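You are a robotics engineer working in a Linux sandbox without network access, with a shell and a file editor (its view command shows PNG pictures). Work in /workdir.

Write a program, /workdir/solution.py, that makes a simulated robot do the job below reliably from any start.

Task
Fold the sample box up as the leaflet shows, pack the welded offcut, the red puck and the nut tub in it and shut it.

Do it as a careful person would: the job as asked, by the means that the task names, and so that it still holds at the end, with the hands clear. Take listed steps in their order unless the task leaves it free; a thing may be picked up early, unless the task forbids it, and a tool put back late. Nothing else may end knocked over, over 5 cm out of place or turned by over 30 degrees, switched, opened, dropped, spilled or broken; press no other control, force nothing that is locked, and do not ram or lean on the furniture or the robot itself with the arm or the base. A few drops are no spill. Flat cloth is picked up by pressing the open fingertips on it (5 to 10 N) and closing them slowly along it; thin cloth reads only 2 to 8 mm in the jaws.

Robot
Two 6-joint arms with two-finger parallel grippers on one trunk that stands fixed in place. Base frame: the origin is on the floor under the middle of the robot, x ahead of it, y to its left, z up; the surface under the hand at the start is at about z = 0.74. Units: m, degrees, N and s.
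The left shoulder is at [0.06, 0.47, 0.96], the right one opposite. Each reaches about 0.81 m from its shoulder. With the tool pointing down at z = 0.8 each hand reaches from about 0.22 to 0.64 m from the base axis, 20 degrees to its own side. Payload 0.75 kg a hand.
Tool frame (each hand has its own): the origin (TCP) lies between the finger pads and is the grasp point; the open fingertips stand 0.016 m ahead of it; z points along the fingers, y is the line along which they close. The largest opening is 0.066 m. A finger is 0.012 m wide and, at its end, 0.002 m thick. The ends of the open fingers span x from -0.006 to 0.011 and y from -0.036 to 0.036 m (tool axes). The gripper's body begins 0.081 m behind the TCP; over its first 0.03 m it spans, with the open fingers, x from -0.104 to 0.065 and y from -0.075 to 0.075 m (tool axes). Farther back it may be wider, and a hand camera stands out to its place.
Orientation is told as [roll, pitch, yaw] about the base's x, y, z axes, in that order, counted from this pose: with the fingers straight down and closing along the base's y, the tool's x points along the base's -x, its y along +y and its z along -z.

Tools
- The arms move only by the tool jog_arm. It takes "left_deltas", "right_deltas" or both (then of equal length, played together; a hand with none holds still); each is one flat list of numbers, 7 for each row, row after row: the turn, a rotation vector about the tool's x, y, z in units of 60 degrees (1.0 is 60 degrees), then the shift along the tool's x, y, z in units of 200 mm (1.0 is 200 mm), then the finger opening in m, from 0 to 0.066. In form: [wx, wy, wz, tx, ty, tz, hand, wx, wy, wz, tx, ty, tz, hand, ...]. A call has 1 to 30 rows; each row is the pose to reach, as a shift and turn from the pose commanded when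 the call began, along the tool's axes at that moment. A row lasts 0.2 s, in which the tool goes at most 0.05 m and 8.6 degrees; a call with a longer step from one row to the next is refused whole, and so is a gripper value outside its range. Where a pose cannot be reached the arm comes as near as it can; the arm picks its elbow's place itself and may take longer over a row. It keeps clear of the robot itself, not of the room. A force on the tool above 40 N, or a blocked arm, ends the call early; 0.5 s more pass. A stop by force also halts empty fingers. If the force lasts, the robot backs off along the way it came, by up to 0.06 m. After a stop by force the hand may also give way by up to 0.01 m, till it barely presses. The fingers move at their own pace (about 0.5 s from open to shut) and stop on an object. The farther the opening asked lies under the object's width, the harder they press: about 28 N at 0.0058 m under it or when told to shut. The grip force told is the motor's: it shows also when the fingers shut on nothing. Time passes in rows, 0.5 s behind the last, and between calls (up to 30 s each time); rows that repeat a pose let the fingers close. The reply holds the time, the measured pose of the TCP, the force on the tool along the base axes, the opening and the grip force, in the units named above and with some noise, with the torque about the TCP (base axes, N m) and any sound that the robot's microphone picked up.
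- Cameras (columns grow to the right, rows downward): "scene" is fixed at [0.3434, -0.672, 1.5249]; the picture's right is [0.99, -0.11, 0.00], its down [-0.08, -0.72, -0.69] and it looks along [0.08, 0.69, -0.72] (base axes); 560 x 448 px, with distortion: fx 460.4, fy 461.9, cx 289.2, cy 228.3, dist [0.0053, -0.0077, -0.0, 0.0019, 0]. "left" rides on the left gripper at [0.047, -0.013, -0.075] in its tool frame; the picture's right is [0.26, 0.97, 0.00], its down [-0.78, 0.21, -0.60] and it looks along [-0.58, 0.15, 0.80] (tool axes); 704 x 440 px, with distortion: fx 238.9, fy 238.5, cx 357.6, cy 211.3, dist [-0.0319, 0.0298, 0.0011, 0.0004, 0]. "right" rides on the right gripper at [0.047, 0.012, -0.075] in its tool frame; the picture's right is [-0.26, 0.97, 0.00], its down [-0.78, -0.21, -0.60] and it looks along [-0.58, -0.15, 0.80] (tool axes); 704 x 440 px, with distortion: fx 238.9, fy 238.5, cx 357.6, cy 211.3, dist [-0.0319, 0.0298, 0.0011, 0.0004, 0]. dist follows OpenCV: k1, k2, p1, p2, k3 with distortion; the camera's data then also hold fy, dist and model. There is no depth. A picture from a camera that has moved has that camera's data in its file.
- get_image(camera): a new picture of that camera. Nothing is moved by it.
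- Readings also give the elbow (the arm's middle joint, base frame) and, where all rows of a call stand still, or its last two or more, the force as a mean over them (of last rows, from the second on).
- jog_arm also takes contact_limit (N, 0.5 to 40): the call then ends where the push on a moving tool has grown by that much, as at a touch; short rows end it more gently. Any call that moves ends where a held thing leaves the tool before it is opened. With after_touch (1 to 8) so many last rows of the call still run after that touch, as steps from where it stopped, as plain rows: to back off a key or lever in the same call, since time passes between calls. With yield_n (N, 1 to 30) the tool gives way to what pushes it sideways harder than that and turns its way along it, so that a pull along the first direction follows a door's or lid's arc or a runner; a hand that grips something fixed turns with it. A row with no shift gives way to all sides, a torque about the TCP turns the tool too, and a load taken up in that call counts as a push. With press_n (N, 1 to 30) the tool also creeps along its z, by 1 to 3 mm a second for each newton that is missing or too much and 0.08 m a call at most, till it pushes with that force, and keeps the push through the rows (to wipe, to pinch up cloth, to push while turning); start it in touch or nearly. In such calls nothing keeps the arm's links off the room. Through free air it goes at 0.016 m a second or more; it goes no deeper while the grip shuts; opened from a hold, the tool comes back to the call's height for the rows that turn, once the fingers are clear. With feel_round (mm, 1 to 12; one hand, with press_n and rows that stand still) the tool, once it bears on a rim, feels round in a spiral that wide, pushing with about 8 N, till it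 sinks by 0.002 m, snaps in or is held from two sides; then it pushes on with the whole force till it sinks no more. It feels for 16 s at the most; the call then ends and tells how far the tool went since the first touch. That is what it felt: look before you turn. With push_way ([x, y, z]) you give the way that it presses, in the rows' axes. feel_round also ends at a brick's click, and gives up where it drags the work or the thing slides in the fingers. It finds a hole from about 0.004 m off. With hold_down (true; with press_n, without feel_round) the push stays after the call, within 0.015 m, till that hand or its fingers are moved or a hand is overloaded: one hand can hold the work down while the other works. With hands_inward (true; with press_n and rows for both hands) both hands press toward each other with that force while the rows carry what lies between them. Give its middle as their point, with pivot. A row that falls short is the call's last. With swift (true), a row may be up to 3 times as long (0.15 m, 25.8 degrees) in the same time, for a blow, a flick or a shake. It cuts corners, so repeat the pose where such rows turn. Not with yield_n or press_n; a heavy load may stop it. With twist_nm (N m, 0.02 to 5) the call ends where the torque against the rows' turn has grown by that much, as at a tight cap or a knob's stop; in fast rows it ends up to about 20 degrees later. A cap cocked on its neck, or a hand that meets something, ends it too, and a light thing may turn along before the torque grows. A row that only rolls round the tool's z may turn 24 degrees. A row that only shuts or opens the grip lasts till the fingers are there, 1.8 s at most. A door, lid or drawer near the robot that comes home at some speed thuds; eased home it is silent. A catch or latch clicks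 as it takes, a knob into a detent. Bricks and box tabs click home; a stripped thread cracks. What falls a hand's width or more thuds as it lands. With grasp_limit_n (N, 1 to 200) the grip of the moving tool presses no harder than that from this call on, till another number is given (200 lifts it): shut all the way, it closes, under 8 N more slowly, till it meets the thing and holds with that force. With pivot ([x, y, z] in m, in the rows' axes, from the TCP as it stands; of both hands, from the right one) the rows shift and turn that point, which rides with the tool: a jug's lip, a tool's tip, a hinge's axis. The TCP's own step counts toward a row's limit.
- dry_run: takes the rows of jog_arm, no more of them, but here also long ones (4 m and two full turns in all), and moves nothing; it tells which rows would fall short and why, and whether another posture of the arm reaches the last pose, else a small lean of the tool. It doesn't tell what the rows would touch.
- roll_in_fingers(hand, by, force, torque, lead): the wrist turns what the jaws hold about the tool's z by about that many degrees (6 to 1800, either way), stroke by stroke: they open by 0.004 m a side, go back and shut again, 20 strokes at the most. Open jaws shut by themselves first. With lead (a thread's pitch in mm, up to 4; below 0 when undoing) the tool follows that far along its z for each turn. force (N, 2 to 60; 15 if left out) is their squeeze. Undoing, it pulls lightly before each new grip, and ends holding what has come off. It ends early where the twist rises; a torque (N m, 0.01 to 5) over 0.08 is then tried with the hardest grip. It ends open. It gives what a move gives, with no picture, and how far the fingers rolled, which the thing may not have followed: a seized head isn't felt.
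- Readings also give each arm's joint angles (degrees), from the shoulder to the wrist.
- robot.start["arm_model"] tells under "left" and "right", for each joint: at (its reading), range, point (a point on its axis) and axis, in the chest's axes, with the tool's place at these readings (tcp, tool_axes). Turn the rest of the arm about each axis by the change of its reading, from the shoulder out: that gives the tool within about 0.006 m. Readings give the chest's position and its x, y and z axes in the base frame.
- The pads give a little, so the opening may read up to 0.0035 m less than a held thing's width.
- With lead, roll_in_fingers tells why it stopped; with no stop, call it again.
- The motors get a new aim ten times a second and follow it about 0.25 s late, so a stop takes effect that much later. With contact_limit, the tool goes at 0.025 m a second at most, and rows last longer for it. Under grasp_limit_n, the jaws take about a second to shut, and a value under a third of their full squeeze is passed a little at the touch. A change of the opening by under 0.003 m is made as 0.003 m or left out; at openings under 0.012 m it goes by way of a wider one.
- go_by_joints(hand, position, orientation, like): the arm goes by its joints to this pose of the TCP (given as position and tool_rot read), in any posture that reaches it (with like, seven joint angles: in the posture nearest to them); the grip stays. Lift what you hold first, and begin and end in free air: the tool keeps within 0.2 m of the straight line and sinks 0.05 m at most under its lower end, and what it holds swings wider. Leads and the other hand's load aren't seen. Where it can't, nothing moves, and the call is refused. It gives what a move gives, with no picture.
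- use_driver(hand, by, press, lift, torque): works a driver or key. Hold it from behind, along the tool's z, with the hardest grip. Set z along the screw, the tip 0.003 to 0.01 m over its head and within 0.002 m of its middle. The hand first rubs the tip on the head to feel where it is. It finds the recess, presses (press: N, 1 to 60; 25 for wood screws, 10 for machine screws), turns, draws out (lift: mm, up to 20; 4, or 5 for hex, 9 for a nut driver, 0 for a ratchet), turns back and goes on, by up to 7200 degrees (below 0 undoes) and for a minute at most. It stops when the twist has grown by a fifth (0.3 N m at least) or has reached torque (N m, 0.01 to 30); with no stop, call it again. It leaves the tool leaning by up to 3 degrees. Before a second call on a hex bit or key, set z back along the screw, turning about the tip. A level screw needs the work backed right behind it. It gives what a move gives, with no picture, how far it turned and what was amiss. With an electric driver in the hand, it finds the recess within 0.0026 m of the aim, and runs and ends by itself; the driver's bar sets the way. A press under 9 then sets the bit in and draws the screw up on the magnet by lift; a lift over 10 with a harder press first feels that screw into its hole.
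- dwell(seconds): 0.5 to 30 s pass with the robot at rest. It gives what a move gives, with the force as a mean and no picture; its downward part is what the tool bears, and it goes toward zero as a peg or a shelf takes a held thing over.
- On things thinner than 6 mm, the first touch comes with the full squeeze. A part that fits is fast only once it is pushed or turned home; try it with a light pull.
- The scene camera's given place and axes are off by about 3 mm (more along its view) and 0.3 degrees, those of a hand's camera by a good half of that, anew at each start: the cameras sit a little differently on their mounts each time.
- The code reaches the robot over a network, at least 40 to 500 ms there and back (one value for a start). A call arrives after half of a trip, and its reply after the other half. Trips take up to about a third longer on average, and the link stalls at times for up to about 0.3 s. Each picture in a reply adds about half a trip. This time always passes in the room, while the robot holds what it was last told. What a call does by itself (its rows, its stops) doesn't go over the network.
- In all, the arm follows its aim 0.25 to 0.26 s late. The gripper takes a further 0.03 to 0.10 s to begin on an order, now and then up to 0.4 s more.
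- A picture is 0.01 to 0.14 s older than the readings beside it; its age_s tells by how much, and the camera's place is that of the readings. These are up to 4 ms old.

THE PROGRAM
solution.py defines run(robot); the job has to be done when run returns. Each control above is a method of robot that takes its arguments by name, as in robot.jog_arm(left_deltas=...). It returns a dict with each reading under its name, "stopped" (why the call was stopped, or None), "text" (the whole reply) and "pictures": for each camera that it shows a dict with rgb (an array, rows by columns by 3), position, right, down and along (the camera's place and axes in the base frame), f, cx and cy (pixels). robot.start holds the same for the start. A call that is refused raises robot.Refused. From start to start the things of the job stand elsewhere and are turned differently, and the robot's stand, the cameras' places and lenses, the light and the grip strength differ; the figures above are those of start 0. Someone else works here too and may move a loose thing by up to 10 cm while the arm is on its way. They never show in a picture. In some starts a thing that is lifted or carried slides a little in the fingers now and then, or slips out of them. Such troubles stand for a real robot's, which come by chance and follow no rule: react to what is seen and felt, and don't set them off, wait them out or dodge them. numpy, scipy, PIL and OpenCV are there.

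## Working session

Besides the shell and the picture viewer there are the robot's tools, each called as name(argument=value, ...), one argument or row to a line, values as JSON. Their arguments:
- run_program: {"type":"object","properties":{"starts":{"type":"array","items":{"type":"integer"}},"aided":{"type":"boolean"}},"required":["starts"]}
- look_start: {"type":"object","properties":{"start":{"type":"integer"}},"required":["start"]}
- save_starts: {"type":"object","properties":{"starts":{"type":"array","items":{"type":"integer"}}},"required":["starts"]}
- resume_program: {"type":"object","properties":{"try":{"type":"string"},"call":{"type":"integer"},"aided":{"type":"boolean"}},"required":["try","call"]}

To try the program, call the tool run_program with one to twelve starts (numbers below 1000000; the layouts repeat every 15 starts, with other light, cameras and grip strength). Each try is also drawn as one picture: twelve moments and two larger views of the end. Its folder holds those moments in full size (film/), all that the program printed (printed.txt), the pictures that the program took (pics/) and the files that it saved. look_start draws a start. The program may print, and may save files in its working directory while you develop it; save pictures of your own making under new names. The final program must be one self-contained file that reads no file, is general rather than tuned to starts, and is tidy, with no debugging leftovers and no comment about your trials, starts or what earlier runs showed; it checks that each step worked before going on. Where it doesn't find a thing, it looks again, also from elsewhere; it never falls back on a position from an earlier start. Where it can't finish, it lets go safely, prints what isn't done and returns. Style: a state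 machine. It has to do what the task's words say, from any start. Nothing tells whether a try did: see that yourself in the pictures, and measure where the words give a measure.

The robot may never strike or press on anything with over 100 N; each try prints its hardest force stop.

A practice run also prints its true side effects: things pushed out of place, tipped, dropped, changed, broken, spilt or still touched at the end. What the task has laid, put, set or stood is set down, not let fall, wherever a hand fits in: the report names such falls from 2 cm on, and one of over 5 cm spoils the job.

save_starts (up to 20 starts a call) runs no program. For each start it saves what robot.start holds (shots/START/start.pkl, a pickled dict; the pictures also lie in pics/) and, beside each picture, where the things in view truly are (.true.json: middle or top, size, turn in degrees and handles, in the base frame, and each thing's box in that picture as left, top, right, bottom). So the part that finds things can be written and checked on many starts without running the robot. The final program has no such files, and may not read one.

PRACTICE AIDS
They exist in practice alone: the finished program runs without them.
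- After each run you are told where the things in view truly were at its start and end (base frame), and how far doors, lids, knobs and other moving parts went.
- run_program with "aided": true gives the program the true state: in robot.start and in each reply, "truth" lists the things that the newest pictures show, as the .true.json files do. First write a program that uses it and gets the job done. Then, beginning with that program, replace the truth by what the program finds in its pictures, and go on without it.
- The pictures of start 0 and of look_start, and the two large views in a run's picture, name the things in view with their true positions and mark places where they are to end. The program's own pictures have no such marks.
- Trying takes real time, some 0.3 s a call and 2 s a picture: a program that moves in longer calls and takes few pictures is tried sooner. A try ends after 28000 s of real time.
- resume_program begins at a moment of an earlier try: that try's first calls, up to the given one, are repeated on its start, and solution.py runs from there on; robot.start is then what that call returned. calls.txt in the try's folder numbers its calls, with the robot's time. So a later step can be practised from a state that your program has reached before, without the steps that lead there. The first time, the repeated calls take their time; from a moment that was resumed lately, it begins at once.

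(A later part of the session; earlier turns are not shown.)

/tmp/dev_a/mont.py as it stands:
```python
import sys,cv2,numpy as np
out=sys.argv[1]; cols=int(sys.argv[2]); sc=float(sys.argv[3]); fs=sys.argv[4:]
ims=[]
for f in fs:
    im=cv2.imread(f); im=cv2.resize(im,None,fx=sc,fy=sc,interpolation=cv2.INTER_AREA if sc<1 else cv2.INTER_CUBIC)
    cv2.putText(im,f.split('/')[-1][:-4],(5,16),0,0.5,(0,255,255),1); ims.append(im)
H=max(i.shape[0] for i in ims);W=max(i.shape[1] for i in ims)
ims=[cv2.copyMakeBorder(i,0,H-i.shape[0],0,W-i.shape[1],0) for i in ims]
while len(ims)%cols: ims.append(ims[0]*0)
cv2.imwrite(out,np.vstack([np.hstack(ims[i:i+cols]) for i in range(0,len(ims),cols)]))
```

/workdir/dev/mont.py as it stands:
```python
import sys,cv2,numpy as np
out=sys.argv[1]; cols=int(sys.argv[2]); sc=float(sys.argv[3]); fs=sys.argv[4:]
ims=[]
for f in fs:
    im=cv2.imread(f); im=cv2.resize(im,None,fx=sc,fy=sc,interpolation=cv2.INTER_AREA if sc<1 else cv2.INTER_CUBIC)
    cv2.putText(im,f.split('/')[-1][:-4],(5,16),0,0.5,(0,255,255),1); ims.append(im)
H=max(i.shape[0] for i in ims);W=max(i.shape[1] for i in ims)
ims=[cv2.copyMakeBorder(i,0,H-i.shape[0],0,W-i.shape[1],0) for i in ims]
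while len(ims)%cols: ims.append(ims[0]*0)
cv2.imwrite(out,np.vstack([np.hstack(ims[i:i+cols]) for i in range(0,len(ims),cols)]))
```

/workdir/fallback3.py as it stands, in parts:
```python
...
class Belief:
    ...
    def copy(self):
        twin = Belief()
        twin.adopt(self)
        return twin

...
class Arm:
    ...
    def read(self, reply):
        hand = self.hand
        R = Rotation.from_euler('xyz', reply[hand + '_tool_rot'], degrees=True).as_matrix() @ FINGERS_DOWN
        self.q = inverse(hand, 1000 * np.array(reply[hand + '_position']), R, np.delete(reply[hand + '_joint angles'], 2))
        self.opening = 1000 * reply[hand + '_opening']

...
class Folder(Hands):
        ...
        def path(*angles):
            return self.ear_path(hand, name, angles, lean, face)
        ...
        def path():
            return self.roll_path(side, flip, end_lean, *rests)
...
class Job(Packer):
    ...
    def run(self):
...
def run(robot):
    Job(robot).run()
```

```bash
cd /workdir; md5sum solution.py fallback3.py; grep -H . runs/096_*/printed.txt | cut -c1-120
python3 - <<'X'
import glob,os,cv2,numpy as np
num=lambda f:int(os.path.basename(f).split('_')[0])
cells=[]; ends=[]
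for d in sorted(glob.glob('runs/096_start*')):
    fs=sorted(glob.glob(d+'/pics/*.png'),key=num)
    def yellow(f):
        h=cv2.cvtColor(cv2.imread(f),cv2.COLOR_BGR2HSV)
        return ((h[...,0]>20)&(h[...,0]<36)&(h[...,1]>170)&(h[...,2]>80)).sum()
    last=[f for f in fs[-20:] if 'scene' not in f]
    ys=[yellow(f) for f in last]
    held=max(k for k,y in enumerate(ys) if y>0.8*max(ys))
    f=last[held+1]
    a=cv2.imread(f)[:300,160:540].copy()
    cv2.putText(a,d.split('start')[-1]+' '+os.path.basename(f)[:-4],(5,290),0,0.6,(0,255,255),2); cells.append(a)
    e=cv2.imread([f for f in fs if 'left' in f][-1])[:200,60:440].copy(); ends.append(e)
rows=[np.hstack([np.vstack([c,e]) for c,e in zip(cells[i:i+5],ends[i:i+5])]) for i in (0,5)]
cv2.imwrite('v/e096.png',np.vstack(rows))
X
```

```text
13bf0eb6350158133801e0dd4c387648  solution.py
13bf0eb6350158133801e0dd4c387648  fallback3.py
runs/096_start222/printed.txt:The box is folded, packed and shut.
runs/096_start223/printed.txt:The box is folded, packed and shut.
runs/096_start224/printed.txt:pack: the fingers did not close on the welded offcut
runs/096_start224/printed.txt:The box is folded, packed and shut.
runs/096_start301/printed.txt:The box is folded, packed and shut.
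runs/096_start303/printed.txt:The box is folded, packed and shut.
runs/096_start309/printed.txt:The box is folded, packed and shut.
runs/096_start317/printed.txt:The box is folded, packed and shut.
runs/096_start320/printed.txt:The box is folded, packed and shut.
runs/096_start327/printed.txt:The box is folded, packed and shut.
runs/096_start329/printed.txt:The box is folded, packed and shut.
```

View /workdir/v/e096.png

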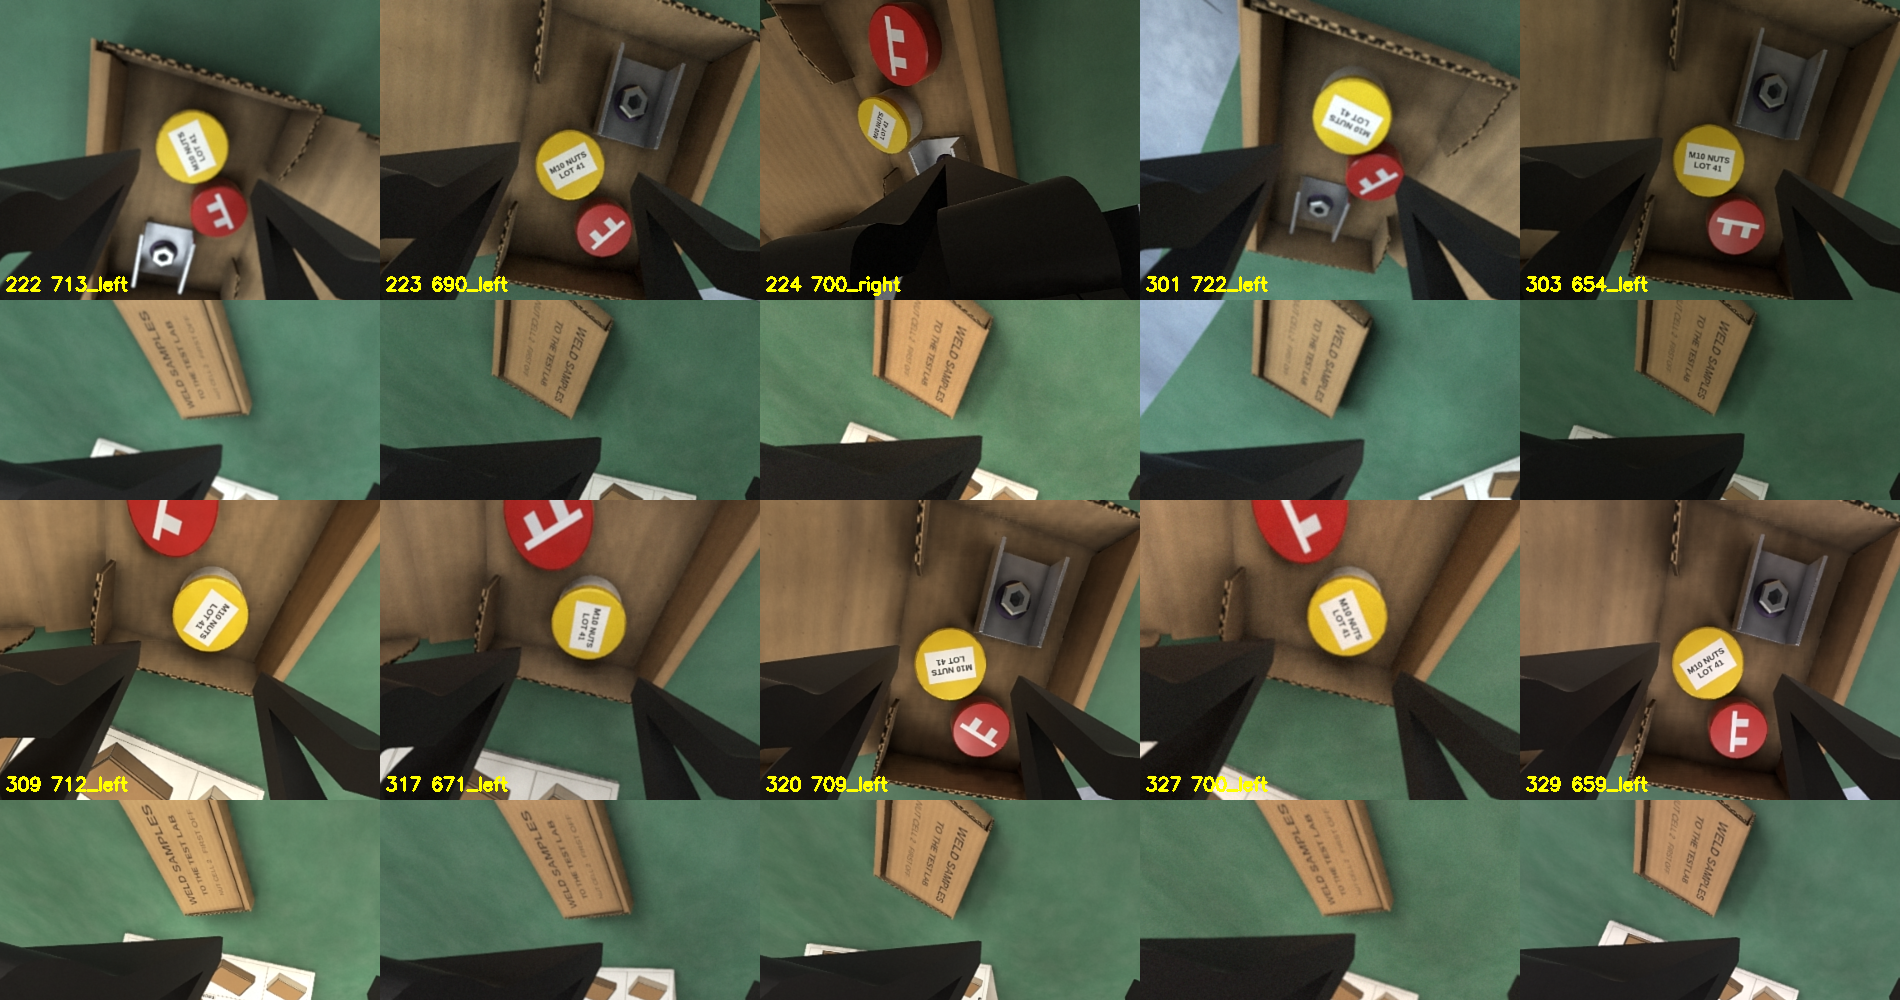

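```bash
cd /workdir; python3 - <<'X'
import glob,os,subprocess,cv2
num=lambda f:int(os.path.basename(f).split('_')[0])
fs=[]
for k,n in ((309,712),(317,671),(327,700)):
    L=sorted(glob.glob(f'runs/096_start{k}/pics/*.png'),key=num)
    fs.append(next(f for f in L if num(f)>n))
L=sorted(glob.glob('runs/096_start224/pics/*.png'),key=num)
sc=[i for i,f in enumerate(L) if 'scene' in f]
i=sc[-2]; fs+=L[i-6:i-4]+L[i+1:i+2]
subprocess.run(['python3','dev/mont.py','v/a.png','3','0.7',*fs]); print(fs)
X
```

```text
['runs/096_start309/pics/714_left.png', 'runs/096_start317/pics/674_left.png', 'runs/096_start327/pics/702_left.png', 'runs/096_start224/pics/624_right.png', 'runs/096_start224/pics/626_right.png', 'runs/096_start224/pics/641_right.png']
```

View /workdir/v/a.png

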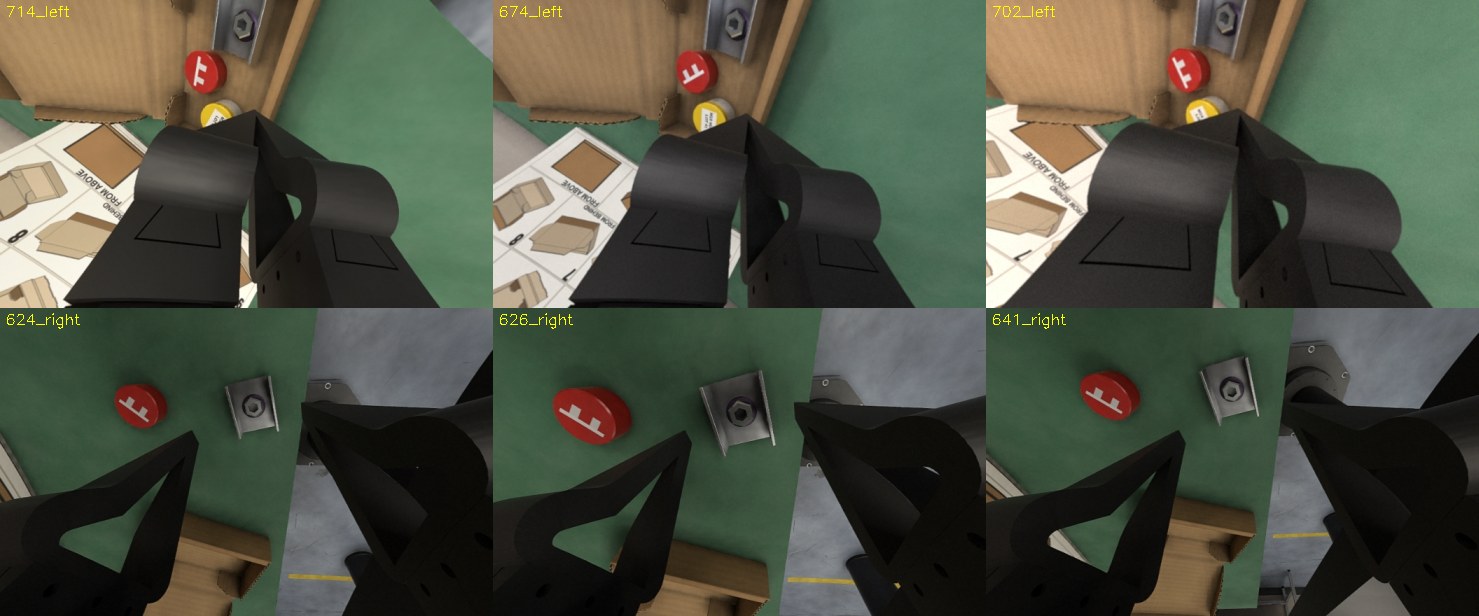

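```bash
cd /workdir && md5sum solution.py fallback3.py && python3 -c "import ast;ast.parse(open('solution.py').read());print('parses')" && grep -nE "open\(|pickle|truth|imwrite|imread|np\.load|np\.save" solution.py | head
```

```text
13bf0eb6350158133801e0dd4c387648  solution.py
13bf0eb6350158133801e0dd4c387648  fallback3.py
parses
```

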